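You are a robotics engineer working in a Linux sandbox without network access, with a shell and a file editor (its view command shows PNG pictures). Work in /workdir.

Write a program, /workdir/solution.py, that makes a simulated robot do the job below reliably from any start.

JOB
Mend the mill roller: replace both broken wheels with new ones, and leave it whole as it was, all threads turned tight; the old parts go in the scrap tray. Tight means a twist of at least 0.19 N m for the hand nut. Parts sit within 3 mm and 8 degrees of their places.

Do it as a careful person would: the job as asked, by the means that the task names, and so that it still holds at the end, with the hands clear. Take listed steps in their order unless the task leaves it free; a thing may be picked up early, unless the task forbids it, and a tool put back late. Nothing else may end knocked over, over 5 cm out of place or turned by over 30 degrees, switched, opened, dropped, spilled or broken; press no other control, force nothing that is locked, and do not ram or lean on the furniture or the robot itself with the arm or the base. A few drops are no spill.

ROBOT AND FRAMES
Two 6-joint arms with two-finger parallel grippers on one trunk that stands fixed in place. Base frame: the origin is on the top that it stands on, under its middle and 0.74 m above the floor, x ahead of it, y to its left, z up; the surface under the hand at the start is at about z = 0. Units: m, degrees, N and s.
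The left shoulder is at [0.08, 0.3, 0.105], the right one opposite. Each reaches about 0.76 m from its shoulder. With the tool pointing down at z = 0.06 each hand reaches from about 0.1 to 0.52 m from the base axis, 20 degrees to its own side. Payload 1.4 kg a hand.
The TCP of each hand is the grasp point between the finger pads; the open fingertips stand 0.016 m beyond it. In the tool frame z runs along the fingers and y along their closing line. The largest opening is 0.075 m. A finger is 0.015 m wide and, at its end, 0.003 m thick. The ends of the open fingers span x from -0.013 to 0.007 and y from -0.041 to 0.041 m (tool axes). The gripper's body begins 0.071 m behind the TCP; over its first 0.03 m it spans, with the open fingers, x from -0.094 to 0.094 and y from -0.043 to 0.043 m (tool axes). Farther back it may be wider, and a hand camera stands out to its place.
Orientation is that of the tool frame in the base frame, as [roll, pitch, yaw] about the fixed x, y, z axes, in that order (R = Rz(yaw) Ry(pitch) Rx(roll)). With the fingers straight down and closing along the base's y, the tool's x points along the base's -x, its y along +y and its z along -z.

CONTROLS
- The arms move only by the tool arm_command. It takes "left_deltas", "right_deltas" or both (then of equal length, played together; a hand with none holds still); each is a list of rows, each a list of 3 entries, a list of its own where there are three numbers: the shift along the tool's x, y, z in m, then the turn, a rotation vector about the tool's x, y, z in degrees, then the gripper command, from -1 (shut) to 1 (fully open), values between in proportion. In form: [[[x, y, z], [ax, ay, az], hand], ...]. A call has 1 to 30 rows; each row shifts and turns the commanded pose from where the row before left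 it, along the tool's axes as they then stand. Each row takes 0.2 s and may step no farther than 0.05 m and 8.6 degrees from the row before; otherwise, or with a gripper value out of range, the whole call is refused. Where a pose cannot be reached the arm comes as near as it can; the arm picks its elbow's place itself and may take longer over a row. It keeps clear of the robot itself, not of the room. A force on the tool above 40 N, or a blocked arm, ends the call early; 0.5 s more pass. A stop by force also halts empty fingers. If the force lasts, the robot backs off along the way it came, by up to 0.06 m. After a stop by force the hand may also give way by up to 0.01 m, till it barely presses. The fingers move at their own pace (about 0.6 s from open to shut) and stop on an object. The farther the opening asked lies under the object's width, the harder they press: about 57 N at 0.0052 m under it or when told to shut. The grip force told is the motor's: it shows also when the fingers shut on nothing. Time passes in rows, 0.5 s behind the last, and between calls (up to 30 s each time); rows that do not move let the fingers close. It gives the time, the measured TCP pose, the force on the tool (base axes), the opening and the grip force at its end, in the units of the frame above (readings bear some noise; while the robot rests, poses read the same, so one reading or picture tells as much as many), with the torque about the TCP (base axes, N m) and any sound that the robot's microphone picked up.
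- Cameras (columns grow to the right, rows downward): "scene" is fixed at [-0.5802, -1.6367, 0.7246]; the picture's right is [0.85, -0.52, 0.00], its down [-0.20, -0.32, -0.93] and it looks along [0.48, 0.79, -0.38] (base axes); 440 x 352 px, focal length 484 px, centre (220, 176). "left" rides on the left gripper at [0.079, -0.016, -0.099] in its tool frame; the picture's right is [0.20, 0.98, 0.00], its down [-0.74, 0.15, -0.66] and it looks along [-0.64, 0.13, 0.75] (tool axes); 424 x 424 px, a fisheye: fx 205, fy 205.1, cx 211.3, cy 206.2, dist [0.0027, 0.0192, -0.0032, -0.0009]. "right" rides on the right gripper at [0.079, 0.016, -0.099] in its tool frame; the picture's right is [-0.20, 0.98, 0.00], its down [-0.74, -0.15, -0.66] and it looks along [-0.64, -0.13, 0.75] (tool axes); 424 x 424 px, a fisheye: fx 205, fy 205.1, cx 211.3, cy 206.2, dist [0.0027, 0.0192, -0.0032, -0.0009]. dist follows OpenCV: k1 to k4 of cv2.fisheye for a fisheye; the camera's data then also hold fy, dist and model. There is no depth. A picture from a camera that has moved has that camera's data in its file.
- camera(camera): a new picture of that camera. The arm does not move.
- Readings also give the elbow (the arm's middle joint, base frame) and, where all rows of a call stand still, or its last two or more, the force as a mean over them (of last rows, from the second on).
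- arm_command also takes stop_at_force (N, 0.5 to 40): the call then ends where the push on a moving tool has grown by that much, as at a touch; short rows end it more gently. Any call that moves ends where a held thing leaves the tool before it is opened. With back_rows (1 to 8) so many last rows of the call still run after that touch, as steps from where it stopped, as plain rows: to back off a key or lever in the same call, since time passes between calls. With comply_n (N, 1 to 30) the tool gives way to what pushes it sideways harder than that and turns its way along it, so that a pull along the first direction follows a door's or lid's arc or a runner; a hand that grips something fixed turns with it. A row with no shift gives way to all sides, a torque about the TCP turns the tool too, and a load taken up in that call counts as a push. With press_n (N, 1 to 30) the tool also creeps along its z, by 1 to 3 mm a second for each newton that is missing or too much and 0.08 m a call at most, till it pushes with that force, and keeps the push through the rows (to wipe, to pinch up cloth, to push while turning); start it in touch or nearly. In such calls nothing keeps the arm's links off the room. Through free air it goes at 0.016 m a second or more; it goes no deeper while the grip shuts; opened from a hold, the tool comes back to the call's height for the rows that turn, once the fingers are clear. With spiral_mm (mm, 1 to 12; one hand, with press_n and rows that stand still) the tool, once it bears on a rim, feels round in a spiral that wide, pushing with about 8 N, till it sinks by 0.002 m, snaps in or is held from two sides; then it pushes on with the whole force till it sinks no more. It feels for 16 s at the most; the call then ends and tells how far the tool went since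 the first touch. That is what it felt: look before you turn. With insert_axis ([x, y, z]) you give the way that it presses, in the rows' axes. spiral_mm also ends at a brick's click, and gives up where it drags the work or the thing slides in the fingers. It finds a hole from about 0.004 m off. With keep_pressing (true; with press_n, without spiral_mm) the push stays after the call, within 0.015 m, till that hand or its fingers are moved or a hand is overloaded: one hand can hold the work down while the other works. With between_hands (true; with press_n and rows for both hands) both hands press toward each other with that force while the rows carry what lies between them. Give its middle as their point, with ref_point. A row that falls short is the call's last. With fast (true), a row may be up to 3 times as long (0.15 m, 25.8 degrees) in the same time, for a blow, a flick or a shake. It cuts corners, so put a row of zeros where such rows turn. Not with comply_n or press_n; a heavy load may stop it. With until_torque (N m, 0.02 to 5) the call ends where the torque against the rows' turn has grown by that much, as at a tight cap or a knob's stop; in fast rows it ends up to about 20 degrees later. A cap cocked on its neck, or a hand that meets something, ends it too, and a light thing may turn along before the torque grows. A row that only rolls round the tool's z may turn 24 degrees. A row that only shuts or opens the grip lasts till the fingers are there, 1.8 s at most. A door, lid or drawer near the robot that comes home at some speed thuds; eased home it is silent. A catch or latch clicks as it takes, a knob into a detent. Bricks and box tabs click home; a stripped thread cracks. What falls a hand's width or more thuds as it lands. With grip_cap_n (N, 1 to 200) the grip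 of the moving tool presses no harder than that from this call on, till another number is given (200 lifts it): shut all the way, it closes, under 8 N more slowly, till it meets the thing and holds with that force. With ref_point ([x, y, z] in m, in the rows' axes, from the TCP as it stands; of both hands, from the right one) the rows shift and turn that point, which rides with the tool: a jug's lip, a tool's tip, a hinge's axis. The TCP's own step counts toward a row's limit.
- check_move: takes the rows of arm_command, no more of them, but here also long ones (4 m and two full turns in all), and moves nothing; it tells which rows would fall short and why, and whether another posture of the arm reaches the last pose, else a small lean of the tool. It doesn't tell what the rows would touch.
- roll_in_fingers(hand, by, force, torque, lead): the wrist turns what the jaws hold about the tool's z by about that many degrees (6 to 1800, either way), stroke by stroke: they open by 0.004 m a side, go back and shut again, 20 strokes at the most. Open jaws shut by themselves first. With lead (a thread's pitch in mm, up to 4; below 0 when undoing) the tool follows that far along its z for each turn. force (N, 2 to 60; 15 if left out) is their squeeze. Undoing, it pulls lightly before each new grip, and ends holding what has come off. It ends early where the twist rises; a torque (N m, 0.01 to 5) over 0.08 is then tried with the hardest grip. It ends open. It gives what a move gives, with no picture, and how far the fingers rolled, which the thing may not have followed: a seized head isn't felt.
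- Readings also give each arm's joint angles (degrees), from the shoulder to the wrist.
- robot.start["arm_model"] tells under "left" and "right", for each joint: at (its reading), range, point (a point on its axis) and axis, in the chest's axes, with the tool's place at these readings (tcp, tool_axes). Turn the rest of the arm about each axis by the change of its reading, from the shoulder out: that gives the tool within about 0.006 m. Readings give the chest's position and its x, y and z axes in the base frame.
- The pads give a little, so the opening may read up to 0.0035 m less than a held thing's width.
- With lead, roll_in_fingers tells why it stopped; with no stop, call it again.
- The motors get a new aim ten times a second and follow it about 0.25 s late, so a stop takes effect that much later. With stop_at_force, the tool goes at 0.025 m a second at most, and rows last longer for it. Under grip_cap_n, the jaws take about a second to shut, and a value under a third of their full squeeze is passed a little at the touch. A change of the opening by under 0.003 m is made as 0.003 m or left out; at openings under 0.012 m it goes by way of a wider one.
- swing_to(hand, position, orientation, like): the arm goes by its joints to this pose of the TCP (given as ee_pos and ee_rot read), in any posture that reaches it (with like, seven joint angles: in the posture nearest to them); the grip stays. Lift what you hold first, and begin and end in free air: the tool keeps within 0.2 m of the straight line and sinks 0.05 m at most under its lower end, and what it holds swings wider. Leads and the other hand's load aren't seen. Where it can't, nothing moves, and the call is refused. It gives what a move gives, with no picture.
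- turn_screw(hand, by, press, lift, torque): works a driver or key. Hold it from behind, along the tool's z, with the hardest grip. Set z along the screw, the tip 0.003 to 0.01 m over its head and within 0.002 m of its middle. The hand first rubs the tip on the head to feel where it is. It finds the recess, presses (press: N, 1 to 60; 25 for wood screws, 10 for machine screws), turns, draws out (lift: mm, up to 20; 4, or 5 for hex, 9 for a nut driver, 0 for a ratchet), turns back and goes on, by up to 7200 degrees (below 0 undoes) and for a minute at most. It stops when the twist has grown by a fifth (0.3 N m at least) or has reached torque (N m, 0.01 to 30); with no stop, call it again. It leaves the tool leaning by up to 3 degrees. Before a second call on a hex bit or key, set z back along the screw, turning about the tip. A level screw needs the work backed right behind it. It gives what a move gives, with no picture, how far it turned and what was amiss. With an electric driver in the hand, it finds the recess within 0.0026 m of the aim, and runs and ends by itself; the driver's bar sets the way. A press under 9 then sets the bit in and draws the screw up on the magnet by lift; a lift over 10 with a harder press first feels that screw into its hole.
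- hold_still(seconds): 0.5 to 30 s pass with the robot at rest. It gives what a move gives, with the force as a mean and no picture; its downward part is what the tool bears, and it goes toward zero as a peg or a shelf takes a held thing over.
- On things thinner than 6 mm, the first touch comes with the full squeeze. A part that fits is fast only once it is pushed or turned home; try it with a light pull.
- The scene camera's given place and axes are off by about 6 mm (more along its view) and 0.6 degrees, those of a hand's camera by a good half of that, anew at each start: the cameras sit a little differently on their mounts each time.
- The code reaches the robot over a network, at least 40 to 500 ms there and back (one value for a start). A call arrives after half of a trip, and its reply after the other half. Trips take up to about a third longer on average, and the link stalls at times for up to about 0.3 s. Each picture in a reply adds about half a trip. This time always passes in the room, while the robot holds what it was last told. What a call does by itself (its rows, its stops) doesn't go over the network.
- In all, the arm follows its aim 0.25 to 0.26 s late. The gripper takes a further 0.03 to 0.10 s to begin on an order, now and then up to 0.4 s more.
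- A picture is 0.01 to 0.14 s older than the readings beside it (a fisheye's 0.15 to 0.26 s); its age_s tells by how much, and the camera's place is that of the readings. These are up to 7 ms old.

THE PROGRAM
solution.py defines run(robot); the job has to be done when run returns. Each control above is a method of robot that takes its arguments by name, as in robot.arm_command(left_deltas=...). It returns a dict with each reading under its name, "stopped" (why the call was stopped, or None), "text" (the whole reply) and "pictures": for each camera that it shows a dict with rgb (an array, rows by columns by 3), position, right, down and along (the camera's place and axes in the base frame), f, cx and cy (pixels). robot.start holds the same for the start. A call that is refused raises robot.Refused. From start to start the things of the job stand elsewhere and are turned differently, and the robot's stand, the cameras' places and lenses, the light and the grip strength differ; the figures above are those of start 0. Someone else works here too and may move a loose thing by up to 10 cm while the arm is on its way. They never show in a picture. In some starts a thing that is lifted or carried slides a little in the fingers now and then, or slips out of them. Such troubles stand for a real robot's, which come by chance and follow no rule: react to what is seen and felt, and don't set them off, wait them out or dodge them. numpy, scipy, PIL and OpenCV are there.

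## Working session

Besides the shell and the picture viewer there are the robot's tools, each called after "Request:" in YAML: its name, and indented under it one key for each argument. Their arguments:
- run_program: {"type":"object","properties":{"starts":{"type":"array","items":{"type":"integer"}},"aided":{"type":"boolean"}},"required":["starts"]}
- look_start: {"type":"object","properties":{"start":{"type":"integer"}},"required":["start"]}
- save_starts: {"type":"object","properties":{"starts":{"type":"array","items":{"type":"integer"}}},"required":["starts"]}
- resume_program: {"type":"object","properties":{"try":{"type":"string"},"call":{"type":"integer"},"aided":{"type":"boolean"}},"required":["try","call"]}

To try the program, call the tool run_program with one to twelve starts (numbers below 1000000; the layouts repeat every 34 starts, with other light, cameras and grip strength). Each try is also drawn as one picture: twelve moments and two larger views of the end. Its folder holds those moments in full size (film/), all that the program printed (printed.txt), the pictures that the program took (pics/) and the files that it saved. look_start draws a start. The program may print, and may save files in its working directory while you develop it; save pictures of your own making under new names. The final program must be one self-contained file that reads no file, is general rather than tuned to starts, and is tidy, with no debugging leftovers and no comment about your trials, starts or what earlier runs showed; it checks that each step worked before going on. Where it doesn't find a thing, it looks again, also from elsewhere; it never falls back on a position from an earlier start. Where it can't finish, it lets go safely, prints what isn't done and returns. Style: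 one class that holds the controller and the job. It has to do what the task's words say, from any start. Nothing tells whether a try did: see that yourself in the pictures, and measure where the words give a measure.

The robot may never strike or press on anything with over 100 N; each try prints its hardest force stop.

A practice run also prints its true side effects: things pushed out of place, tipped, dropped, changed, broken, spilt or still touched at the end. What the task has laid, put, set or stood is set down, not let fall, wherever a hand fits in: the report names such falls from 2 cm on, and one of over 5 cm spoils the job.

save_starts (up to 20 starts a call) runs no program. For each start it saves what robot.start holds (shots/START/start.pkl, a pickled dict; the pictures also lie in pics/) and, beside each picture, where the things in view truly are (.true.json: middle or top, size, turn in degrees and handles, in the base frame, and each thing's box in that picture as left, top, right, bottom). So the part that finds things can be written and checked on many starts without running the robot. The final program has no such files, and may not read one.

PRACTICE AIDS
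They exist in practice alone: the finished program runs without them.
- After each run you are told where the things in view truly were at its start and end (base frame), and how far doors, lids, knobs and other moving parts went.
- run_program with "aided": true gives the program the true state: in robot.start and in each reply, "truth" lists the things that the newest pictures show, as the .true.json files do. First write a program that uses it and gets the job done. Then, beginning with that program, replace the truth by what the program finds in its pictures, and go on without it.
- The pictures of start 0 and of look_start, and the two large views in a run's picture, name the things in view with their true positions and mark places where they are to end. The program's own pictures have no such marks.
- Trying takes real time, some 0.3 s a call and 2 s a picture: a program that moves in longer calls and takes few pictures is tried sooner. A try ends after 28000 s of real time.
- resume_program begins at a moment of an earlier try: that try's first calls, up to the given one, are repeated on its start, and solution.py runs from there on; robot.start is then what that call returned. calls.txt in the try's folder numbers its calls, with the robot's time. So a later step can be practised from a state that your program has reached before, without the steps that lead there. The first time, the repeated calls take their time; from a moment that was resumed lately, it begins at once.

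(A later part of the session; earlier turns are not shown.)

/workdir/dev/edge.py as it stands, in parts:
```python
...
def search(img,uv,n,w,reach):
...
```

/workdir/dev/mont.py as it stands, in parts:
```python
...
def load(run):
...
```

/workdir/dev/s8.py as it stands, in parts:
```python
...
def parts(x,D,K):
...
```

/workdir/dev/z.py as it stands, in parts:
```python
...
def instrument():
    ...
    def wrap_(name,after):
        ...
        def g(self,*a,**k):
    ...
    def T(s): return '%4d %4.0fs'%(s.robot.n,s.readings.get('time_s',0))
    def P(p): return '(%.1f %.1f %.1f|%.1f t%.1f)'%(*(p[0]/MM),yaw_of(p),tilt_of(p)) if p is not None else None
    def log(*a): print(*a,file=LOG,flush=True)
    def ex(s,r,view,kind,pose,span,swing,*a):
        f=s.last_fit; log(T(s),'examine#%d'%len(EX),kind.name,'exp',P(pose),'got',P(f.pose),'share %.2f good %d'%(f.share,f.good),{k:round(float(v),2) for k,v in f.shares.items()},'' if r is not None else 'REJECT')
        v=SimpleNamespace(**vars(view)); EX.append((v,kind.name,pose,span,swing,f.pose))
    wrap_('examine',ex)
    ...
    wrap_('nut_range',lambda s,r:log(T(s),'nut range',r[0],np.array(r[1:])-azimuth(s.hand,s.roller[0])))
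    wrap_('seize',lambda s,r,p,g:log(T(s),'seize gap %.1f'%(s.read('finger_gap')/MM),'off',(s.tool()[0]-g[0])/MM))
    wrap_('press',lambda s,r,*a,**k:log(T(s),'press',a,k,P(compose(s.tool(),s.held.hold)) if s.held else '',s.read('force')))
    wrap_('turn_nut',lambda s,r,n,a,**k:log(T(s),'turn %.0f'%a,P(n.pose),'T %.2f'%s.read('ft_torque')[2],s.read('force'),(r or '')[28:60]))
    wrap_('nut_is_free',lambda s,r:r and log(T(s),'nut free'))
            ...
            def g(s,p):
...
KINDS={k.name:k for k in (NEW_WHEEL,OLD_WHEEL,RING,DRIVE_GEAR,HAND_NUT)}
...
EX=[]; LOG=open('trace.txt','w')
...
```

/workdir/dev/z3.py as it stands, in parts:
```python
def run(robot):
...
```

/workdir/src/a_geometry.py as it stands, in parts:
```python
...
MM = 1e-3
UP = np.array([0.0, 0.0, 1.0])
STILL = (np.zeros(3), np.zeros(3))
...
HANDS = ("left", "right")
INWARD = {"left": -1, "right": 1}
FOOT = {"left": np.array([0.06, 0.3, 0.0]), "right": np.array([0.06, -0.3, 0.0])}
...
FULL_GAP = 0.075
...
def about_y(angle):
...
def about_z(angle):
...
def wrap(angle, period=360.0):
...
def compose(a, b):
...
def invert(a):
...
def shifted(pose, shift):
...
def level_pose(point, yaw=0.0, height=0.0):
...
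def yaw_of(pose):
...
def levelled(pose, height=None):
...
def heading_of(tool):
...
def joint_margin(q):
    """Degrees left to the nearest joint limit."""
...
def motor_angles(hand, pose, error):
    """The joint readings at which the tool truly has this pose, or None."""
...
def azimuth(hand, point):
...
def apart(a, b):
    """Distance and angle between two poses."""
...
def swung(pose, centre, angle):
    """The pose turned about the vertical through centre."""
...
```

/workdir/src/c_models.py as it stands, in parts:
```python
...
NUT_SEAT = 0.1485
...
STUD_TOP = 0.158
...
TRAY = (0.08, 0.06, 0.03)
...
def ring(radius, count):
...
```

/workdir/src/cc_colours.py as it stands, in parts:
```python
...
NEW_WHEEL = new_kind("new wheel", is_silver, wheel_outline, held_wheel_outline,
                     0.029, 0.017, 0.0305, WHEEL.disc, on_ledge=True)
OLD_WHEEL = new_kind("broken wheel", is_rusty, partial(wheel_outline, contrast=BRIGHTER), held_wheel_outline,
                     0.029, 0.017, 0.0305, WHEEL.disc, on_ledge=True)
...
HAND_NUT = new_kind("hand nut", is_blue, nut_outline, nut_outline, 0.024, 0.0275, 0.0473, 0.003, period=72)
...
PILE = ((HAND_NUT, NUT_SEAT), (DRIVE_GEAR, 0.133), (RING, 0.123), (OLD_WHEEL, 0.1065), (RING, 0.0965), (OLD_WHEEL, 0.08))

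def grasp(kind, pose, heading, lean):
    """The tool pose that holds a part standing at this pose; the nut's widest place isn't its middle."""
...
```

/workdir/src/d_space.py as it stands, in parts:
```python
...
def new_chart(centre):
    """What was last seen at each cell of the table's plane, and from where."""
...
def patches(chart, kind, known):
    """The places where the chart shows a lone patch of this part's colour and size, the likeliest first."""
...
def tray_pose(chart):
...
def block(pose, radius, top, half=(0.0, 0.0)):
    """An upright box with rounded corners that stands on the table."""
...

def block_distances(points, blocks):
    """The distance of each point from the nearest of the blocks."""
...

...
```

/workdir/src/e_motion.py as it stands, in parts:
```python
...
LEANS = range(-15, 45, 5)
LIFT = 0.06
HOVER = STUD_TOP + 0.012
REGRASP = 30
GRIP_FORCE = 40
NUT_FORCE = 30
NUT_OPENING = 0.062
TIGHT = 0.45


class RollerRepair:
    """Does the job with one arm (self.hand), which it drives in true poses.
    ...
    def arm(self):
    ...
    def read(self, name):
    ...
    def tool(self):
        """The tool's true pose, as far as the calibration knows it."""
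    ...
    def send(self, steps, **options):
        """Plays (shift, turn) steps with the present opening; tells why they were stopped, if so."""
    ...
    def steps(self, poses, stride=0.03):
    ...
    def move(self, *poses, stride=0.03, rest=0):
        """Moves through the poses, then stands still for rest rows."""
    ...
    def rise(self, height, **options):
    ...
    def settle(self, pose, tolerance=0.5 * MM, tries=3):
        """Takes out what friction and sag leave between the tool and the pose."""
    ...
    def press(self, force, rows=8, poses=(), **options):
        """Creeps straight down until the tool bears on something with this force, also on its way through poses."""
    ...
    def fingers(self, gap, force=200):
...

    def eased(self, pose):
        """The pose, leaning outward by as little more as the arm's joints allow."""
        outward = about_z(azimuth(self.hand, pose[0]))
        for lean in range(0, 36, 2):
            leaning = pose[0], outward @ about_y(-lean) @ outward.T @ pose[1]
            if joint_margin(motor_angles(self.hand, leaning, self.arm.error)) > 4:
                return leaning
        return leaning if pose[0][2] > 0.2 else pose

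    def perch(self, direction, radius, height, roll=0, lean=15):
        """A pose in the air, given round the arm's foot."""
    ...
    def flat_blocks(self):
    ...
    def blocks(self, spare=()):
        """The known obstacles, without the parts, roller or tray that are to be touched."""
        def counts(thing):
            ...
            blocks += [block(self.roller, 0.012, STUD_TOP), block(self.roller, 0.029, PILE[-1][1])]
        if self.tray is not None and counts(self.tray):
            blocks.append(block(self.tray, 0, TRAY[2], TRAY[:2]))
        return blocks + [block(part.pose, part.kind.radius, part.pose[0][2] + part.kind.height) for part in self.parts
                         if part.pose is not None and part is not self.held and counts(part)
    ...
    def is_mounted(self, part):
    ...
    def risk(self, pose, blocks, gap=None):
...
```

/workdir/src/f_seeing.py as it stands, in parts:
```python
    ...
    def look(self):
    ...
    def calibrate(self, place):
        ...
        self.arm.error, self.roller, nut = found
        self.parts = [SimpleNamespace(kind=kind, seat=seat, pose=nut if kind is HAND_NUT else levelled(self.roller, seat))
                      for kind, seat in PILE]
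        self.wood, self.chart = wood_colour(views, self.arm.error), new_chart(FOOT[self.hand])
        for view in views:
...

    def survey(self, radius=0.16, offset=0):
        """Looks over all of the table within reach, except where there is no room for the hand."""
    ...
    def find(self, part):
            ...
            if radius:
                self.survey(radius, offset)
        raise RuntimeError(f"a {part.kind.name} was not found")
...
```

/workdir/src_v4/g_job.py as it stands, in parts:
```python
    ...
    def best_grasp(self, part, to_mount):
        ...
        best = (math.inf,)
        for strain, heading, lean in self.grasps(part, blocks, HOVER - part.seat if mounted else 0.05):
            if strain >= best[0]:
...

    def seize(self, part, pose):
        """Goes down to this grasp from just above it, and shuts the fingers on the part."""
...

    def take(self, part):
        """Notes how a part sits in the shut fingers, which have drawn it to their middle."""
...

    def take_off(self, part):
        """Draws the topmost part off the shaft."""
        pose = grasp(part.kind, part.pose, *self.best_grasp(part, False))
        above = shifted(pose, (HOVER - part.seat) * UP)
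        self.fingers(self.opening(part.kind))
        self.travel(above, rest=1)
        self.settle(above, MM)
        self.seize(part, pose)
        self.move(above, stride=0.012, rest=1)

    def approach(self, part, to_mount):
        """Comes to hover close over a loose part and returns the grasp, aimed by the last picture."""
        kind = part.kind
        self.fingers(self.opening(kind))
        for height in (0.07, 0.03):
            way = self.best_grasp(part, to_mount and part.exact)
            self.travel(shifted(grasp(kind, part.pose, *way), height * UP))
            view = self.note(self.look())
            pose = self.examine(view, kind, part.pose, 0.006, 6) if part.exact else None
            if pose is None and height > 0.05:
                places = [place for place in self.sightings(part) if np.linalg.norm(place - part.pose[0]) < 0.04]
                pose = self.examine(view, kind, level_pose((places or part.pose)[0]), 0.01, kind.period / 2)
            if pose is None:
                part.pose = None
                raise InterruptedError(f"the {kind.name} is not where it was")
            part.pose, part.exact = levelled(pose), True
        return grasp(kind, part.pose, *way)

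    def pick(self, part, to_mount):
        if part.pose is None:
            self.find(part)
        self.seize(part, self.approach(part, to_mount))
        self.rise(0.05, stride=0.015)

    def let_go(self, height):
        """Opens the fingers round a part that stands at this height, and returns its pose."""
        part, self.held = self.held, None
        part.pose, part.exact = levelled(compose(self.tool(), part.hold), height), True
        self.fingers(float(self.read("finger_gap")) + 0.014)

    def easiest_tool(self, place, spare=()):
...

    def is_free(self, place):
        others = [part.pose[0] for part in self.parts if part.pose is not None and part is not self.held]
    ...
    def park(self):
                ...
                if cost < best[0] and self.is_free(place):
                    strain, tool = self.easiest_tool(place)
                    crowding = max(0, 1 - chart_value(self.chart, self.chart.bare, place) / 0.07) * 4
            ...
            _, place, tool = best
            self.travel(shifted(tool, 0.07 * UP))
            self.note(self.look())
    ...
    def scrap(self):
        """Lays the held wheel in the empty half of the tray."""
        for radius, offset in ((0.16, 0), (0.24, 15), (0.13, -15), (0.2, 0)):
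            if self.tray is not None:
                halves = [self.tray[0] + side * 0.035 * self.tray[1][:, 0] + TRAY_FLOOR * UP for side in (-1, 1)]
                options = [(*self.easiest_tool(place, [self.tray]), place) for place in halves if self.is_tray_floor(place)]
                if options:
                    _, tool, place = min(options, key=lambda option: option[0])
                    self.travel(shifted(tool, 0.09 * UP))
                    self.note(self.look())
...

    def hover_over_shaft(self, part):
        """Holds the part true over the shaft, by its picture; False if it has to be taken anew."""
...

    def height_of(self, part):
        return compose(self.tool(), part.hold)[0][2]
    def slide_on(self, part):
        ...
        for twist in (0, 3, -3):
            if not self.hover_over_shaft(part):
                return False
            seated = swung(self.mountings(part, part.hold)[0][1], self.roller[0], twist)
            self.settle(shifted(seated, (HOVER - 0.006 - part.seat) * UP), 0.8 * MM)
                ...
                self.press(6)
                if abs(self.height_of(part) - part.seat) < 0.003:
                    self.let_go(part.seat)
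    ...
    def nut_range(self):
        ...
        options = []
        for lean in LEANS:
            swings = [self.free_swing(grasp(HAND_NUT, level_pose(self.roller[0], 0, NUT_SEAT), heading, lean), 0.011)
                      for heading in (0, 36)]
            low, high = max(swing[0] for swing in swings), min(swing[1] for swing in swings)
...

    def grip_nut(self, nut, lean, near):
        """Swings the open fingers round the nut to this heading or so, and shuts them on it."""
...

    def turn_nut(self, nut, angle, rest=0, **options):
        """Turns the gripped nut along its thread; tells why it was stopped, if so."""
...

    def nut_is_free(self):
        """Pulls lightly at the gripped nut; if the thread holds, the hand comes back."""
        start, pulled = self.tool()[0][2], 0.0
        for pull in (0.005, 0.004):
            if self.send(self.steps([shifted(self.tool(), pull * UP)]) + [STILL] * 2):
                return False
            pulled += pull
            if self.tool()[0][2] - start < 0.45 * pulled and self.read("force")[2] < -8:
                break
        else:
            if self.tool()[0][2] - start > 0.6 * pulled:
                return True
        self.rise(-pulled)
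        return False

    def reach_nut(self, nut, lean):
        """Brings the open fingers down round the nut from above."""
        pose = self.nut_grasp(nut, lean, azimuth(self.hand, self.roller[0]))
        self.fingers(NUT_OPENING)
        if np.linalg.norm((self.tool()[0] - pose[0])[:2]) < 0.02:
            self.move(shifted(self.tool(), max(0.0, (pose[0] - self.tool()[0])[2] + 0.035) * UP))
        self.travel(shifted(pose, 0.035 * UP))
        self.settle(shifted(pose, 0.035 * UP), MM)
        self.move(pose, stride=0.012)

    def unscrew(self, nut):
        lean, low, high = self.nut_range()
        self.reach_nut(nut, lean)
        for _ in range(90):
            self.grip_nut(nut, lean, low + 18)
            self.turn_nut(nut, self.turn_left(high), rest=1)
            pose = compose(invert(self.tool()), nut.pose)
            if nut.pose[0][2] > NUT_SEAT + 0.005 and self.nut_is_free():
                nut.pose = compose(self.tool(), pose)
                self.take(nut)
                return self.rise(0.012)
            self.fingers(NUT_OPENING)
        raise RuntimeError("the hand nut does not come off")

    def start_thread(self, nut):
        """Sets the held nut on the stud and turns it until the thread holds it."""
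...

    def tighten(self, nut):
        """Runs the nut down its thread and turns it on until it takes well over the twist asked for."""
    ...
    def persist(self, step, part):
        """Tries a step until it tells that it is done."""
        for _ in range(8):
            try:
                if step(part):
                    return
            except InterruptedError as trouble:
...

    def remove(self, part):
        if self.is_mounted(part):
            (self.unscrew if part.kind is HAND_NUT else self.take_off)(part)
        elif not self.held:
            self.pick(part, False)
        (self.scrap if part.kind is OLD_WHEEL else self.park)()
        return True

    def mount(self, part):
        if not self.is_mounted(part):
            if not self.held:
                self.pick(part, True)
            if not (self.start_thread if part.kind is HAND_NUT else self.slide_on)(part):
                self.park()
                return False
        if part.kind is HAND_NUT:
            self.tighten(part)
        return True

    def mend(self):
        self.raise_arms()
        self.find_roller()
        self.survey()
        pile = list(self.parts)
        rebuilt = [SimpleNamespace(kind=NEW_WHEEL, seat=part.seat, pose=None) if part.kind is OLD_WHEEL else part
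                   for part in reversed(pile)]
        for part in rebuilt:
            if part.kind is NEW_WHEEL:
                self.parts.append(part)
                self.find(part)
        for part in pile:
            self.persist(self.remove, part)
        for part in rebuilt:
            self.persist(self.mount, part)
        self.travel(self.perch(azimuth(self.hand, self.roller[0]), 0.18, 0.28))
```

```bash
cd /workdir && python3 dev/st.py 022 | cut -c1-420; grep -n "mount hand nut" -A42 runs/022_start2/trace.txt | cut -c1-130 | head -60
```

```text
/022_start1 roller [ 220.5 -199.9] nut fits - roller [-0.1  0.2] sd [0.5 0.9] z0 149.0
    new:[-0.3  0.3] z137.9 new:[-0.5 -0.6] z77.7 spa:[1.1 0.5] z138.9 spa:[ 0.9 -0.1] z95.2 new:[-0.3 -0.3] z137.5 new:[-0.1 -0.1] z105.2 spa:[-0.1 -0.1] z137.8 spa:[-0.2 -0.5] z120.4 gea:[-0.5 -0.1] z138.1 gea:[-0.4 -0.5] z132.6 han:[-1.5 -0.3] z157.8 han:[0.7 1.4] z157.4 han:[-1.3  0.3] z157.1 han:[-1.5  1.2] z157.0
022_start10 roller [ 205.5 -149.1] nut fits - roller [-1.1  0.9] sd [0.3 0.3] z0 148.5
    
022_start13 roller [ 216.4 -152.2] nut fits - roller [-0.3  1.3] sd [0.4 0.3] z0 149.0
    
022_start18 roller [ 224.3 -200.9] nut fits - roller [-0.9  1.3] sd [0.4 0.4] z0 149.5
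    
/022_start2 roller [203.6 160.8] nut fits - roller [-1.5  1.1] sd [0.8 1. ] z0 148.9
    new:[-1.2  1.4] z136.1 new:[-2.2  1.7] z77.4 spa:[-0.4  0.8] z139.5 spa:[-0.9  0.3] z94.6 new:[ 0.4 -0.5] z134.9 new:[ 0.  -0.3] z104.4 spa:[-0.7  0.1] z138.8 spa:[-0.3  1.1] z121.2 gea:[-0.9  1.4] z139.0 gea:[-1.3  1.1] z132.4 han:[0.8 0. ] z157.5 han:[ 0.8 -1.9] z156.8 han:[-0.9 -1.4] z157.0 han:[-1.3  0.4] z157.5 han:[-0.1  0.4] z157.4 han:[ 2.4 -1.1] z157.1 han:[ 1.7 -3.3] z157.1 han:[-0.7 -1.8] z157.2 han:[ 
022_start25 roller [ 230.7 -196.1] nut fits - roller [-1.   0.3] sd [0.5 0.3] z0 148.7
    
022_start27 roller [ 225.7 -153.3] nut fits - roller [ 0.2 -0.3] sd [1.2 1.4] z0 149.0
    new:[-0.4  0.8] z137.8 new:[-0.4  0.2] z78.4 spa:[0.6 1.2] z138.2 spa:[0.5 0.1] z94.5 new:[ 2.3 -2.6] z141.9 new:[ 0.4 -3.1] z103.6 spa:[1.  1.2] z139.6 spa:[0.9 0.7] z121.0 gea:[1.1 0.1] z137.4 gea:[0.5 0.3] z131.6 han:[-0.7 -0.3] z158.2 han:[0.  1.3] z157.5 han:[1.5 0.9] z157.7 han:[-1.1  1.3] z157.6 han:[-1.3  2.3] z157.5
139: 422  686s == mount hand nut 0
140- 423  687s grasp hand nut roll 0 lean 15
141- 425  690s examine#44 hand nut exp (330.9 226.6 0.0|-14.7 t0.0) got (328.9 228.5 -0.8|-14.6 t0.7) share 0.90 good 60 {'nut': 0
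142- 425  690s grasp hand nut roll 0 lean 15
143- 427  692s examine#45 hand nut exp (328.9 228.5 -0.8|-14.6 t0.0) got (328.2 228.9 -0.3|-14.7 t0.3) share 0.86 good 57 {'nut': 
144- 429  695s seize gap 47.3 off [-0.53  0.36 -0.1 ]
145- 432  701s examine#46 hand nut exp (202.0 161.2 170.1|-44.7 t0.3) got (202.4 161.0 171.1|-43.5 t1.0) share 0.96 good 55 {'nut'
146- 437  709s press (4,) {} (204.4 160.8 157.5|15.9 t0.1) [ 1.1 -0.9  5. ]
147- 438  711s turn -40 (203.6 160.8 157.8|-23.8 t0.0) T 0.04 [ 0.7 -1.4  5.4] 
148- 439  712s press (4,) {'rows': 3} (204.4 158.9 156.8|-23.9 t0.4) [-1.3  0.6  6.7]
149- 440  714s turn -40 (203.6 160.8 157.7|-63.4 t0.0) T 0.03 [ 1.1 -0.7  8.3] 
150- 441  715s press (4,) {'rows': 3} (202.7 159.4 157.0|-63.5 t0.4) [0.5 0.1 7.8]
151- 442  717s turn -38 (203.6 160.8 157.5|-101.8 t0.0) T 0.07 [-1.7  0.7  7.9] 
152- 443  718s press (4,) {'rows': 3} (202.3 161.2 157.5|-101.9 t0.3) [-0.9 -0.8  6.8]
153- 445  721s nut free
154- 448  725s examine#47 hand nut exp (201.7 161.3 170.6|-45.0 t0.4) got (202.0 161.4 171.4|-43.6 t0.7) share 0.95 good 53 {'nut'
155- 453  733s press (4,) {} (203.5 161.2 157.4|15.9 t0.2) [-0.3  0.8  5.4]
156- 454  735s turn -40 (203.6 160.8 157.8|-23.5 t0.0) T 0.03 [ 0.3 -2.   4.5] 
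157- 455  736s press (4,) {'rows': 3} (206.0 159.7 157.1|-23.6 t0.4) [ 0.8 -1.8  7.9]
158- 456  738s turn -40 (203.6 160.8 157.7|-63.5 t0.0) T 0.03 [ 1.  -1.8  4.9] 
159- 457  739s press (4,) {'rows': 3} (205.3 157.5 157.1|-63.7 t0.6) [-0.1  0.   2.9]
160- 458  741s turn -38 (203.6 160.8 157.5|-101.5 t0.0) T 0.03 [-0.5  0.5  5.9] 
161- 459  742s press (4,) {'rows': 3} (202.9 159.0 157.2|-101.7 t0.4) [ 0.4 -0.6  4.4]
162- 461  745s nut free
163- 464  749s examine#48 hand nut exp (201.9 159.8 171.0|-44.9 t0.2) got (202.9 159.4 172.1|-43.5 t0.8) share 0.86 good 48 {'nut'
164- 469  758s press (4,) {} (204.2 160.4 157.5|15.7 t0.1) [ 0.1 -1.5  3.5]
165- 470  759s turn -40 (203.6 160.8 157.8|-24.3 t0.0) T 0.06 [ 0.2 -1.9  4.5] 
166- 471  761s press (4,) {'rows': 3} (204.7 159.9 157.1|-24.3 t0.5) [-1.2  0.5  4.3]
167- 472  762s turn -40 (203.6 160.8 157.7|-64.1 t0.0) T 0.05 [-1.1 -0.1  5.7] 
168- 473  764s press (4,) {'rows': 3} (203.6 159.4 157.1|-64.0 t0.5) [-0.9  1.3  2.4]
169- 474  766s turn -38 (203.6 160.8 157.5|-101.8 t0.0) T 0.04 [-1.3  0.7  3.9] 
170- 475  767s press (4,) {'rows': 3} (202.6 160.3 157.3|-101.8 t0.6) [-1.   1.1  4.1]
171- 477  769s nut free
172- 482  778s press (4,) {} (195.0 9.8 -0.3|-65.2 t0.3) [-0.2 -0.4  0.6]
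173: 484  780s == mount hand nut 0
174- 485  782s grasp hand nut roll -0 lean 15
175- 487  783s examine#49 hand nut exp (195.0 9.8 0.0|-65.2 t0.0) got (194.3 9.0 -0.8|-65.0 t0.6) share 0.91 good 61 {'nut': 0.91}
176- 487  783s grasp hand nut roll 0 lean 15
177- 489  785s examine#50 hand nut exp (194.3 9.0 -0.8|-65.0 t0.0) got (194.0 9.8 -0.6|-65.4 t0.5) share 0.88 good 58 {'nut': 0.88
178- 494  792s seize gap 47.3 off [ 0.09  0.46 -0.69]
179- 497  797s examine#51 hand nut exp (203.4 160.1 171.1|-45.0 t0.5) got (203.1 160.2 172.2|-43.3 t0.6) share 0.98 good 55 {'nut'
180- 502  805s press (4,) {} (201.9 161.1 158.7|15.2 t0.2) [0.7 0.1 8.3]
181- 503  807s turn -40 (203.6 160.8 157.8|-24.0 t0.0) T 0.02 [-0.4 -2.1  5.9] 
182- 504  808s press (4,) {'rows': 3} (202.8 161.9 157.8|-24.0 t0.2) [-2.3  0.6  3.9]
183- 505  810s turn -40 (203.6 160.8 157.7|-63.6 t0.0) T 0.11 [-2.  -0.1  7.8] 
184- 506  811s press (4,) {'rows': 3} (203.7 162.4 157.5|-63.7 t0.4) [ 0.  -0.4  7.7]
185- 507  813s turn -38 (203.6 160.8 157.5|-101.6 t0.0) T 0.07 [-3.1  2.4  7.3] 
186- 508  814s press (4,) {'rows': 3} (203.2 163.0 157.4|-101.9 t0.7) [-1.1  0.4  7.1]
187- 510  817s nut range 15 [-60.   62.5]
188- 518  828s examine#52 hand nut exp (203.6 160.8 157.5|-101.6 t0.0) got (201.3 160.4 157.8|-101.5 t0.4) share 0.70 good 50 {'nu
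189- 521  836s turn -111 (203.6 160.8 157.4|148.3 t0.0) T -0.01 [-3.7 -1.1  0.4] 
190- 524  842s examine#53 hand nut exp (203.6 160.8 157.4|148.3 t0.0) got (201.6 161.5 157.3|148.8 t0.3) share 0.78 good 50 {'nut'
191- 527  850s turn -109 (203.6 160.8 156.9|40.0 t0.0) T 0.06 [-2.3  0.6  0.4] 
192- 530  856s examine#54 hand nut exp (203.6 160.8 156.9|40.0 t0.0) got (201.1 160.7 157.0|40.3 t0.4) share 0.70 good 50 {'nut': 
193- 533  863s turn -109 (203.6 160.8 156.5|-67.8 t0.0) T 0.04 [-1.7 -0.5  0.1] 
194- 536  868s examine#55 hand nut exp (203.6 160.8 156.5|-67.8 t0.0) got (201.4 161.6 156.7|-67.4 t0.3) share 0.75 good 48 {'nut'
195- 539  878s turn -109 (203.6 160.8 156.2|-176.0 t0.0) T 0.03 [-3.9  2.  -0.1] 
196- 542  883s examine#56 hand nut exp (203.6 160.8 156.2|-176.0 t0.0) got (201.5 160.4 156.2|-176.3 t0.5) share 0.74 good 53 {'nu
197- 546  892s turn -108 (203.6 160.8 155.8|76.5 t0.0) T 0.07 [-2.4 -0.1 -0.6] 
198- 549  897s examine#57 hand nut exp (203.6 160.8 155.8|76.5 t0.0) got (201.1 161.4 155.9|77.4 t0.3) share 0.69 good 44 {'nut': 
```

```bash
cd /workdir && python3 - <<'EOF'
def sub(path, old, new):
    s=open(path).read()
    assert s.count(old)==1, (path, old, s.count(old))
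    open(path,'w').write(s.replace(old,new))
def between(path, a, b, new):
    s=open(path).read(); i=s.index(a); j=s.index(b,i) if b else len(s)
    open(path,'w').write(s[:i]+new+s[j:])

f='src/e_motion.py'
between(f,'    def eased(','    def perch(','''    def eased(self, pose):
        """The pose, leaning outward by as little more as the arm's joints allow."""
        outward = about_z(azimuth(self.hand, pose[0]))
        poses = [(pose[0], outward @ about_y(-lean) @ outward.T @ pose[1]) for lean in range(0, 50, 2)]
        return max(poses, key=lambda leaning: min(4, joint_margin(motor_angles(self.hand, leaning, self.arm.error))))

''')
sub(f,'''"""The known obstacles, without the parts, roller or tray that are to be touched."""''','''"""The known obstacles, without the parts or the roller that are to be touched."""''')
sub(f,'''        if self.tray is not None and counts(self.tray):
            blocks.append(block(self.tray, 0, TRAY[2], TRAY[:2]))
''','''        if self.tray is not None:
            blocks += tray_walls(self.tray)
''')
sub(f,'''LIFT = 0.06
''','''LIFT = 0.06
SURVEYS = ((0.16, 0), (0.24, 15), (0.13, -15), (0.2, 0))
''')
sub('src/d_space.py','''def block_distances(''','''def tray_walls(tray):
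    return [block(compose(tray, level_pose(side * np.array(middle))), 0.002, TRAY[2], half) for side in (-1, 1)
            for middle, half in (((TRAY[0] - 0.002, 0), (0, TRAY[1])), ((0, TRAY[1] - 0.002), (TRAY[0], 0)))]


def block_distances(''')

f='src/f_seeing.py'
sub(f,'''        self.parts = [SimpleNamespace(kind=kind, seat=seat, pose=nut if kind is HAND_NUT else levelled(self.roller, seat))
                      for kind, seat in PILE]
''','''        self.parts = [new_part(kind, seat, nut if kind is HAND_NUT else levelled(self.roller, seat)) for kind, seat in PILE]
''')
sub('src/cc_colours.py','''def grasp(''','''def new_part(kind, seat, pose=None):
    """pose: of its foot, if known; exact: whether that is more than a sighting; hold: its pose in the tool."""
    return SimpleNamespace(kind=kind, seat=seat, pose=pose, exact=False, hold=None, last_place=None)


def grasp(''')
between(f,'    def survey(',None,'''    def survey(self, radius, offset):
        """Looks over all of the table within reach, except where there is no room for the hand."""
        directions = [INWARD[self.hand] * (angle + offset) for angle in (-65, -30, 5, 40, 75, 110)]
        present = azimuth(self.hand, self.tool()[0])
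        if abs(directions[0] - present) > abs(directions[-1] - present):
            directions.reverse()
        for direction in directions:
            self.look_over(direction, radius)

    def look_over(self, direction, radius):
        pose = self.perch(direction, radius, 0.235)
        if self.risk(pose, self.blocks()) < 8:
            self.travel(pose)
            self.note(self.look())
            self.tray = tray_pose(self.chart) or self.tray

    def sightings(self, part, ignored=()):
        """Places in the chart that look like this part and that no other part accounts for."""
        others = [other.pose[0] for other in self.parts
                  if other is not part and other is not self.held and other.kind is part.kind and other.pose is not None]
        return [place for place in patches(self.chart, part.kind, self.covered(self.flat_blocks()))
                if all(np.linalg.norm((place - other)[:2]) > 0.035 for other in [*others, *ignored])]

    def find(self, part):
        """Finds roughly where a loose part lies: near its last place, else by looking round from other places."""
        last = part.last_place
        if last is not None:
            self.look_over(azimuth(self.hand, last), np.clip(np.linalg.norm(last - FOOT[self.hand]) - 0.08, 0.16, 0.36))
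        for attempt, survey in enumerate((*SURVEYS, None)):
            places = self.sightings(part, self.mirages if attempt < 2 else ())
            near = [place for place in places if last is None or np.linalg.norm(place - last) < 0.15]
            if near or places and attempt > 0:
                part.pose, part.exact = level_pose((near or places)[0]), False
                return
            if survey:
                self.survey(*survey)
        raise RuntimeError(f"a {part.kind.name} was not found")

    def examine(self, view, outline, pose, shifts, swing, spread):
        """The exact pose of a part that lies within these shifts and this swing of a pose, or None."""
        pose = search_pose(view, view.camera, outline, pose, shifts, around(swing, 3), view.usable)
        fit = fit_pose(view, view.camera, outline, pose, spread, view.usable)
        self.last_fit = fit
        return fit.pose if fit.share > 0.5 and fit.good > 20 else None

    def locate(self, view, kind, pose, span, swing, spread=(3, 3, 3, 1, 1, 3)):
        """The exact pose of a part that stands level near this pose, or None."""
        shifts = grid(around(span, 1.2 * MM), around(span, 1.2 * MM), [0])
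        return self.examine(view, kind.outline, pose, shifts, swing, spread)

    def seen_hold(self, part):
        """How a picture shows the part to sit in the fingers, where it may have slid along the pads."""
        shifts = grid(around(7 * MM, 1.2 * MM), [0], around(7 * MM, 1.2 * MM)) @ part.hold[1]
        pose = self.examine(self.look(), part.kind.held_outline, compose(self.tool(), part.hold), shifts, 6, (2, 2, 2, 2, 2, 3))
        return part.hold if pose is None else compose(invert(self.tool()), pose)
''')

f='src/g_job.py'
sub(f,"HOVER - part.seat if mounted else 0.05):","HOVER - part.seat if mounted else LIFT):")
between(f,'    def seize(','    def take(','''    def seize(self, part, pose, lift):
        """Goes down to this grasp from above it, shuts the fingers on the part and lifts it."""
        kind = part.kind
        aim = shifted(pose, 0.0045 * UP) if kind.on_ledge else pose
        self.move(aim, stride=0.012, rest=1)
        self.settle(aim)
        if apart(self.tool(), aim)[0] > 0.004:
            self.barred.append(aim)
        else:
            if kind.on_ledge:
                self.fingers(kind.width + 0.007)
                self.press(2, rows=5)
                part.pose = shifted(part.pose, np.clip((self.tool()[0] - pose[0])[2], -0.004, 0.004) * UP)
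            if abs(self.fingers(0, GRIP_FORCE) - kind.width) < 0.004:
                self.take(part)
            else:
                self.fingers(self.opening(kind))
        self.move(shifted(pose, lift * UP), stride=0.012, rest=1)
        if not self.held:
            raise InterruptedError(f"the fingers missed the {kind.name}")

''')
between(f,'    def take_off(','    def is_free(','''    def take_off(self, part):
        """Draws the topmost part off the shaft."""
        part.pose, lift = levelled(self.roller, part.seat), HOVER - part.seat
        pose = grasp(part.kind, part.pose, *self.best_grasp(part, False))
        self.fingers(self.opening(part.kind))
        self.travel(shifted(pose, lift * UP), rest=1)
        self.settle(shifted(pose, lift * UP), MM)
        self.seize(part, pose, lift)

    def approach(self, part, to_mount):
        """Comes to hover close over a loose part and returns the grasp, aimed by the last picture."""
        kind = part.kind
        for height in (LIFT, LIFT / 2):
            way = self.best_grasp(part, to_mount and part.exact)
            self.travel(shifted(grasp(kind, part.pose, *way), height * UP))
            view = self.note(self.look())
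            pose = self.locate(view, kind, part.pose, 0.006, 6) if part.exact else None
            places = [place for place in self.sightings(part) if np.linalg.norm(place - part.pose[0]) < 0.04]
            if pose is None and height == LIFT:
                pose = self.locate(view, kind, level_pose((places or part.pose)[0]), 0.01, kind.period / 2)
                self.mirages += places if pose is None else []
            if pose is None:
                part.pose, part.last_place = None, part.pose[0]
                raise InterruptedError(f"the {kind.name} is not where it was")
            part.pose, part.exact = levelled(pose), True
        return grasp(kind, part.pose, *way)

    def pick(self, part, to_mount):
        self.fingers(self.opening(part.kind))
        self.seize(part, self.approach(part, to_mount), LIFT)

    def let_go(self, height):
        """Opens the fingers round a part that stands at this height."""
        part, self.held = self.held, None
        part.pose, part.exact = levelled(compose(self.tool(), part.hold), height), True
        self.fingers(float(self.read("finger_gap")) + 0.014)

    def easiest_tool(self, place):
        """The strain and tool pose of the easiest way to stand the held part at this place."""
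        part, blocks = self.held, self.blocks()
        usual = azimuth(self.hand, place) - heading_of(compose(level_pose(place), invert(part.hold)))
        tools = [compose((place, about_z(usual + roll)), invert(part.hold)) for roll in around(90, 15)]
        return min(((self.strain(tool, blocks, self.opening(part.kind), LIFT), tool) for tool in tools),
                   key=lambda pair: pair[0])

    def set_down(self, tool, floor):
        self.move(shifted(tool, 0.009 * UP), stride=0.015, rest=1)
        self.settle(shifted(tool, 0.009 * UP), 2 * MM, 1)
        self.press(4)
        self.let_go(floor)
        self.rise(0.05)

''')
sub(f,"self.travel(shifted(tool, 0.07 * UP))","self.travel(shifted(tool, LIFT * UP))")
sub(f,'''        for radius, offset in ((0.16, 0), (0.24, 15), (0.13, -15), (0.2, 0)):
            if self.tray''','''        for survey in SURVEYS:
            if self.tray''')
sub(f,"self.easiest_tool(place, [self.tray])","self.easiest_tool(place)")
sub(f,"self.travel(shifted(tool, 0.09 * UP))","self.travel(shifted(tool, LIFT * UP))")
sub(f,"self.survey(radius, offset)","self.survey(*survey)")
between(f,'    def hover_over_shaft(','    def height_of(','''    def is_in_tray(self, part):
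        return self.tray is not None and (np.abs(compose(invert(self.tray), part.pose)[0][:2]) < TRAY[:2]).all()

    def hover_over_shaft(self, part, doubted):
        """Holds the part over the shaft; False if it has to be taken anew.

        The hold as it was taken is truer than its picture, unless that differs much or the hold is doubted.
        """
        for _ in range(3):
            strain, seated = self.mountings(part, part.hold)[0]
            if strain >= REGRASP:
                return False
            self.travel(shifted(seated, (HOVER - part.seat) * UP))
            hold = self.seen_hold(part)
            distance, angle = apart(hold, part.hold)
            if distance < 0.0035 and angle < 6 and not doubted:
                return True
            part.hold, doubted = hold, False
        return False

''')
sub(f,'''            if not self.hover_over_shaft(part):
                return False
            seated = swung''','''            if not self.hover_over_shaft(part, twist != 0):
                return False
            seated = swung''')
sub(f,"if abs(self.height_of(part) - part.seat) < 0.003:","if self.height_of(part) < part.seat + 0.003:")

sub(f,"heading, lean), 0.011)\n","heading, lean), 0.018)\n")
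sub(f,"        for lean in LEANS:\n            swings","        for lean in LEANS[LEANS.index(10):]:\n            swings")
between(f,'    def grip_nut(','    def turn_nut(','''    def sight_nut(self, nut):
        """Takes the nut's turn and height on its thread from a picture, and refines the shaft's place by it."""
        pose = self.locate(self.look(), HAND_NUT, nut.pose, 0.0024, 18, (1, 1, 1.5, 0.5, 0.5, 5))
        if pose is not None:
            self.roller = shifted(self.roller, 0.2 * (pose[0] - self.roller[0]) * [1, 1, 0])
            nut.pose = level_pose(self.roller[0], yaw_of(pose), np.clip(pose[0][2], NUT_SEAT, STUD_TOP))

    def grip_nut(self, nut, lean, near):
        """Swings the open fingers round the nut to this heading or so, and shuts them on it."""
        aim = self.nut_grasp(nut, lean, near)
        self.move(*self.swing(self.turn_left(heading_of(aim)))[:-1], aim, rest=2)
        self.sight_nut(nut)
        self.settle(self.nut_grasp(nut, lean, heading_of(aim)), 1.2 * MM, 2)
        if abs(self.fingers(0, NUT_FORCE) - HAND_NUT.width) > 0.005:
            raise InterruptedError("the fingers missed the hand nut")

''')
between(f,'    def nut_is_free(','    def tighten(','''    def nut_is_free(self):
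        """Pulls lightly at the gripped nut; if the thread holds, the hand comes back."""
        start, pulled = self.tool()[0][2], 0.0
        for pull in (0.005, 0.004, 0.004):
            self.send(self.steps([shifted(self.tool(), pull * UP)]) + [STILL] * 2)
            pulled += pull
            risen, force = self.tool()[0][2] - start, -self.read("force")[2]
            if risen > 0.55 * pulled and force < 8:
                return True
            if risen < 0.45 * pulled and force > 8:
                break
        if risen > 0.005:
            return True
        self.rise(-pulled)
        return False

    def reach_nut(self, nut, lean):
        """Brings the open fingers down round the nut from above."""
        pose = self.nut_grasp(nut, lean, azimuth(self.hand, self.roller[0]))
        self.fingers(NUT_OPENING)
        if np.linalg.norm((self.tool()[0] - pose[0])[:2]) > 0.02:
            above = self.eased(shifted(pose, 0.035 * UP))
            self.travel(above)
            self.settle(above, MM)
            self.move(pose, stride=0.012)

    def leave_nut(self):
        self.fingers(NUT_OPENING)
        self.move(*self.swing(self.turn_left(azimuth(self.hand, self.roller[0]))))
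        self.move(self.eased(shifted(self.tool(), 0.04 * UP)), stride=0.015)

    def unscrew(self, nut):
        lean, low, high = self.nut_range()
        self.reach_nut(nut, lean)
        for _ in range(STROKES):
            self.grip_nut(nut, lean, low + 18)
            self.turn_nut(nut, self.turn_left(high), rest=1)
            hold = compose(invert(self.tool()), nut.pose)
            if nut.pose[0][2] > NUT_SEAT + 0.005 and self.nut_is_free():
                nut.pose = compose(self.tool(), hold)
                self.take(nut)
                return self.move(self.eased(shifted(self.tool(), 0.015 * UP)), stride=0.01)
            self.fingers(NUT_OPENING)
        raise RuntimeError("the hand nut does not come off")

    def start_thread(self, nut):
        """Sets the held nut on the stud and turns it until the thread holds it; it takes only when well centred."""
        for attempt, offset in enumerate([np.zeros(3), *ring(0.0015, 4)[0]]):
            if not self.hover_over_shaft(nut, attempt == 2):
                return False
            centre = self.roller[0] + offset
            level = compose(level_pose(centre, 0, STUD_TOP), invert(nut.hold))
            low, high = self.free_swing(level, 0.008)
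            poses = [swung(level, centre, heading - heading_of(level))
                     for heading in np.linspace(high, low, 2 + int((high - low) / 20))]
            self.move(shifted(poses[0], 0.008 * UP), rest=1)
            self.settle(shifted(poses[0], 0.004 * UP))
            self.press(4)
            for pose in poses[1:]:
                self.press(4, rows=2, poses=[shifted(pose, (self.tool()[0] - pose[0]) * UP)])
            nut.pose = level_pose(self.roller[0], yaw_of(compose(self.tool(), nut.hold)), STUD_TOP)
            if not self.nut_is_free():
                self.held = None
                return True
            self.move(shifted(self.tool(), 0.004 * UP))
        return False

''')
sub(f,'''        for _ in range(90):
            self.grip_nut(nut, lean, high - 18)''','''        for _ in range(STROKES):
            self.grip_nut(nut, lean, high - 18)''')
sub(f,'''                        self.fingers(NUT_OPENING)
                        return self.rise(0.04)
''','''                        return self.leave_nut()
''')
sub('src/e_motion.py',"TIGHT = 0.45\n","STROKES = 150\nTIGHT = 0.45\n")
between(f,'    def remove(',None,'''    def remove(self, part):
        if self.is_mounted(part):
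            (self.unscrew if part.kind is HAND_NUT else self.take_off)(part)
        elif part.kind is OLD_WHEEL and not self.held and self.is_in_tray(part):
            return True
        elif not self.held:
            self.pick(part, False)
        (self.scrap if part.kind is OLD_WHEEL else self.park)()
        return True

    def mount(self, part):
        if part.kind is HAND_NUT and self.is_mounted(part):
            self.tighten(part)
            return True
        if self.is_mounted(part):
            self.take_off(part)
        elif not self.held:
            self.pick(part, True)
        if not (self.start_thread if part.kind is HAND_NUT else self.slide_on)(part):
            self.park()
        return part.kind is not HAND_NUT and self.is_mounted(part)

    def mend(self):
        self.raise_arms()
        self.find_roller()
        self.survey(*SURVEYS[0])
        pile = list(self.parts)
        rebuilt = [new_part(NEW_WHEEL, part.seat) if part.kind is OLD_WHEEL else part for part in reversed(pile)]
        for part in rebuilt:
            if part.kind is NEW_WHEEL:
                self.parts.append(part)
                self.find(part)
        for part in pile:
            self.persist(self.remove, part)
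        for part in rebuilt:
            self.persist(self.mount, part)
        self.travel(self.perch(azimuth(self.hand, self.roller[0]), 0.18, 0.28))
''')
sub(f,'''            try:
                if step(part):''','''            try:
                if part.pose is None:
                    self.fingers(FULL_GAP)
                    self.find(part)
                if step(part):''')
sub(f,"        for _ in range(8):\n            try:","        for _ in range(12):\n            try:")

f='dev/z.py'
sub(f,'''    def ex(s,r,view,kind,pose,span,swing,*a):
        f=s.last_fit; log(T(s),'examine#%d'%len(EX),kind.name,'exp',P(pose),'got',P(f.pose),'share %.2f good %d'%(f.share,f.good),{k:round(float(v),2) for k,v in f.shares.items()},'' if r is not None else 'REJECT')
        v=SimpleNamespace(**vars(view)); EX.append((v,kind.name,pose,span,swing,f.pose))''','''    def ex(s,r,view,o,pose,span,swing,*a):
        kind=[k for k in KINDS.values() if o in (k.outline,k.held_outline)][0]
        f=s.last_fit; log(T(s),'examine#%d'%len(EX),kind.name,'HELD' if s.held else 'exp',P(pose),'got',P(f.pose),'share %.2f good %d'%(f.share,f.good),'' if r is not None else 'REJECT')
        v=SimpleNamespace(**vars(view)); EX.append((v,kind.name,pose,bool(s.held),swing,f.pose))''')
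sub(f,"""    wrap_('seize',lambda s,r,p,g:log(T(s),'seize gap %.1f'%(s.read('finger_gap')/MM),'off',(s.tool()[0]-g[0])/MM))
    wrap_('press',lambda s,r,*a,**k:log(T(s),'press',a,k,P(compose(s.tool(),s.held.hold)) if s.held else '',s.read('force')))
""","""    wrap_('take',lambda s,r,p:log(T(s),'take gap %.1f'%(s.read('finger_gap')/MM),'at',P(p.pose),'hold',p.hold[0]/MM))
    wrap_('press',lambda s,r,*a,**k:log(T(s),'press',a,{x:y for x,y in k.items() if x!='poses'},P(compose(s.tool(),s.held.hold)) if s.held else '',s.read('force')))
    f1=C.lose
    def lose(s):
        log(T(s),'SLIP',s.held.kind.name,P(compose(s.tool(),s.held.hold))); f1(s)
    C.lose=lose
""")
sub(f,"""        snd=[""","""        for key in s.readings:
            if 'out of reach' in key: log(T(s),'OOR',str(s.readings[key])[:120],P(s.tool()))
        snd=[""")
EOF
./mk.sh dev/z.py dev/z1.py && echo ok; cat dev/feas.py | head -40
```

```text
ok
from lib import *
def margin(h,pose):
    q=joint_angles(h,pose)
    return -99 if q is None else min((q-JOINT_MIN).min(),(JOINT_MAX-q).min())
for r in (0.119,0.193,0.223):
  for z in (0.166,0.18,0.20):
    print('r',r,'z',z)
    for lean in (0,10,15,20,25,30):
        print('   lean',lean,[round(float(margin('right',(FOOT['right']+[r,0,z],attitude(p,lean)))),1) for p in (0,18,36,54,72,90)])
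```

```bash
cd /workdir && cat summ.py | head -20; cat > dev/off.py <<'EOF'
import glob,pickle,sys,json,time
for _f in sorted(glob.glob('/workdir/src/*.py')): exec(open(_f).read())
np.set_printoptions(precision=1,suppress=True,linewidth=170)
def mk(n):
    S=pickle.load(open(f'/workdir/shots/{n}/start.pkl','rb')); job=RollerRepair(SimpleNamespace(start=S))
    T={}
    for f in glob.glob(f'/workdir/shots/{n}/**/*.true.json',recursive=True):
        d=json.load(open(f))
        for t in (d['things'] if isinstance(d,dict) else d): T[t['name'],tuple(np.round(t['centre'],2))]=t
    return job,list(T.values())
def setup(job,stack,tray):
    job.roller=stack; job.tray=tray
    job.hand=min(HANDS,key=lambda h:np.linalg.norm(stack[0]-FOOT[h])); job.chart=new_chart(FOOT[job.hand]); job.chart.open=np.ones(job.chart.seen.shape)
if __name__=='__main__':
  import subprocess,re,ast
  for line in subprocess.run(['python3','/workdir/summ.py',*sys.argv[1:]],capture_output=True,text=True).stdout.strip().split('\n'):
    n=int(line.split()[0]); m=re.search(r'stack (\[.*?\]) (\S+) .* new (\[.*\]) tray (\[.*?\)\]) leaf',line)
    if not m: continue
    job,_=mk(n); tr=ast.literal_eval(m[4])[0]; setup(job,level_pose(ast.literal_eval(m[1]),float(m[2])),level_pose(*tr))
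    job.parts=[new_part(NEW_WHEEL,s,level_pose(p,y)) for (p,y),s in zip(ast.literal_eval(m[3]),(0.08,0.08))]
    out=[]
    for p in job.parts:
        try:
            h,l=job.best_grasp(p,True); g=grasp(p.kind,p.pose,h,l); s=job.strain(g,job.blocks([p]),job.opening(p.kind),LIFT)
            ms=job.mountings(p,compose(invert(g),p.pose))[0][0]
            out.append('r%.2f roll %4.0f lean %3d s %5.1f m %6.1f'%(np.linalg.norm(p.pose[0]-FOOT[job.hand]),wrap(h-azimuth(job.hand,p.pose[0])),l,s,ms))
        except RuntimeError as e: out.append(str(e))
    print(n,' | '.join(out),flush=True)
EOF
time python3 dev/off.py
```

```text
import json,glob,pickle,os
import sys
for s in ([int(a) for a in sys.argv[1:]] or list(range(35))+[41]):
    if not os.path.exists(f'shots/{s}/start.pkl'): continue
    th={}
    for c in ['scene','left','right']:
        t=json.load(open(f'shots/{s}/pics/000_{c}.true.json'))
        for x in t['things']:
            k=(x['name'],str(x.get('centre',x.get('top'))))
            if k not in th: th[k]=x
    d=pickle.load(open(f'shots/{s}/start.pkl','rb'))
    T=list(th.values())
    st=[x for x in T if x['name']=='broken wheel']
    loose=[(x['centre'][:2],x['yaw']) for x in T if x['name']=='crusher wheel' and x['centre'][2]<0.02]
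    g=lambda n:[(x['centre'][:2],x['yaw']) for x in T if x['name']==n]
    print(s,'R',d['right_ee_pos'][:2],'L',d['left_ee_pos'][:2],'stack',st[0]['centre'][:2] if st else None,st[0]['yaw'] if st else None,[x['centre'][2] for x in st],'new',loose,'tray',g('scrap tray'),'leaf',g('leaflet'),'hop',g('apple mill hopper'), set(x['name'] for x in T)-{'crusher wheel','broken wheel','spacer','drive gear','hand nut','scrap','scrap tray','leaflet','apple mill hopper'})Traceback (most recent call last):
  File "/workdir/dev/off.py", line 2, in <module>
    for _f in sorted(glob.glob('/workdir/src/*.py')): exec(open(_f).read())
                                                      ~~~~^^^^^^^^^^^^^^^^^
  File "<string>", line 4
    def look(self):
IndentationError: unexpected indent

real	0m0.557s
user	0m0.494s
sys	0m0.140s
```

```bash
cd /workdir && python3 - <<'EOF'
s=open('dev/off.py').read()
s=s.replace("for _f in sorted(glob.glob('/workdir/src/*.py')): exec(open(_f).read())","exec(''.join(open(_f).read() for _f in sorted(glob.glob('/workdir/src/*.py'))))")
a=s.index("    T={}"); b=s.index("def setup")
s=s[:a]+"    return job,None\n"+s[b:]
open('dev/off.py','w').write(s)
EOF
time python3 dev/off.py
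```

```text
0 r0.39 roll   -7 lean  15 s   0.0 m    0.0 | r0.19 roll  -30 lean  15 s   0.6 m    0.1
1 r0.27 roll  -26 lean  15 s   0.4 m    0.3 | r0.38 roll  -17 lean  15 s   0.2 m    0.1
2 r0.25 roll    0 lean  20 s   0.7 m    0.4 | r0.39 roll   -4 lean  15 s   0.0 m    0.1
3 r0.15 roll  -37 lean  15 s   2.4 m    1.1 | r0.31 roll  -11 lean  15 s   0.1 m    0.1
4 r0.22 roll    0 lean  15 s   0.0 m    0.1 | r0.41 roll   11 lean  15 s   0.1 m    0.1
5 r0.38 roll   36 lean  15 s   1.1 m    0.1 | r0.46 roll  -13 lean  15 s   0.1 m    0.2
6 r0.42 roll    7 lean  15 s   0.0 m    0.1 | r0.31 roll  -15 lean  15 s   0.1 m    0.3
8 r0.27 roll  -11 lean  15 s   0.4 m    0.5 | r0.36 roll   26 lean  15 s   0.4 m    0.0
9 r0.16 roll  -43 lean  15 s   1.2 m    0.9 | r0.35 roll   -4 lean  15 s   0.0 m    0.1
10 r0.27 roll   22 lean  15 s   0.3 m    0.2 | r0.53 roll    9 lean  20 s   0.1 m    0.0
11 r0.42 roll   35 lean  25 s   0.9 m    0.4 | r0.42 roll  -10 lean  15 s   0.1 m    0.2
13 r0.32 roll   -7 lean  15 s   0.0 m    0.1 | r0.50 roll  -15 lean  15 s   0.1 m    0.4
14 r0.32 roll   -3 lean  15 s   0.0 m    0.6 | r0.25 roll   -5 lean  15 s   0.1 m    0.1
15 r0.25 roll   17 lean  15 s   0.2 m    0.1 | r0.42 roll    9 lean  15 s   0.0 m    0.1
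16 r0.26 roll   13 lean  15 s   0.1 m    0.1 | r0.15 roll  -41 lean  15 s   1.9 m    0.6
17 r0.39 roll   16 lean  15 s   0.2 m    0.1 | r0.34 roll   17 lean  15 s   0.4 m    0.2
18 r0.12 roll  -49 lean  10 s  12.7 m    2.3 | r0.34 roll  -11 lean  15 s   0.1 m    0.1
19 r0.38 roll   18 lean  15 s   0.2 m    0.2 | r0.34 roll   -8 lean  15 s   0.0 m    0.0
20 r0.44 roll   -5 lean  15 s   0.0 m    0.0
21 r0.33 roll   25 lean  15 s   0.4 m    0.3 | r0.38 roll   20 lean  15 s   0.3 m    0.2
22 r0.32 roll  -24 lean  15 s   0.5 m    0.6
23 r0.38 roll   -6 lean  15 s   0.0 m    0.0 | r0.34 roll   -4 lean  15 s   0.0 m    0.6
24 r0.41 roll  -20 lean  15 s   0.3 m    0.2
25 r0.30 roll  -14 lean  15 s   0.1 m    0.1 | r0.53 roll    1 lean  25 s   0.0 m    0.8
26 r0.47 roll  -27 lean  15 s   0.5 m    0.3 | r0.16 roll  -38 lean  15 s   1.1 m    0.1
27 r0.19 roll  -36 lean  20 s   1.0 m    0.1 | r0.45 roll   -2 lean  15 s   0.0 m    0.0
28 r0.34 roll  -23 lean  15 s   0.3 m    0.3 | r0.41 roll  -12 lean  15 s   0.1 m    0.1
29 r0.33 roll    5 lean  15 s   0.0 m    0.0 | r0.45 roll  -23 lean  15 s   0.3 m    0.3
30 r0.40 roll  -11 lean  15 s   0.1 m    0.0 | r0.42 roll   29 lean  15 s   0.5 m    0.4
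31 r0.30 roll    4 lean  15 s   0.0 m    0.1 | r0.46 roll   20 lean  15 s   0.3 m    0.2
32 r0.50 roll  -31 lean  15 s   2.7 m    0.1 | r0.20 roll   41 lean  20 s   2.8 m    0.1
33 r0.33 roll  -34 lean  15 s   0.7 m    0.5 | r0.33 roll    7 lean  15 s   0.0 m    0.0
34 r0.39 roll   -7 lean  15 s   0.0 m    0.0 | r0.19 roll  -30 lean  15 s   0.6 m    0.1
41 r0.52 roll   -6 lean  25 s   1.5 m    8.9 | r0.22 roll  -57 lean  25 s   7.2 m    8.9
real	0m23.715s
user	0m23.548s
sys	0m0.185s
```

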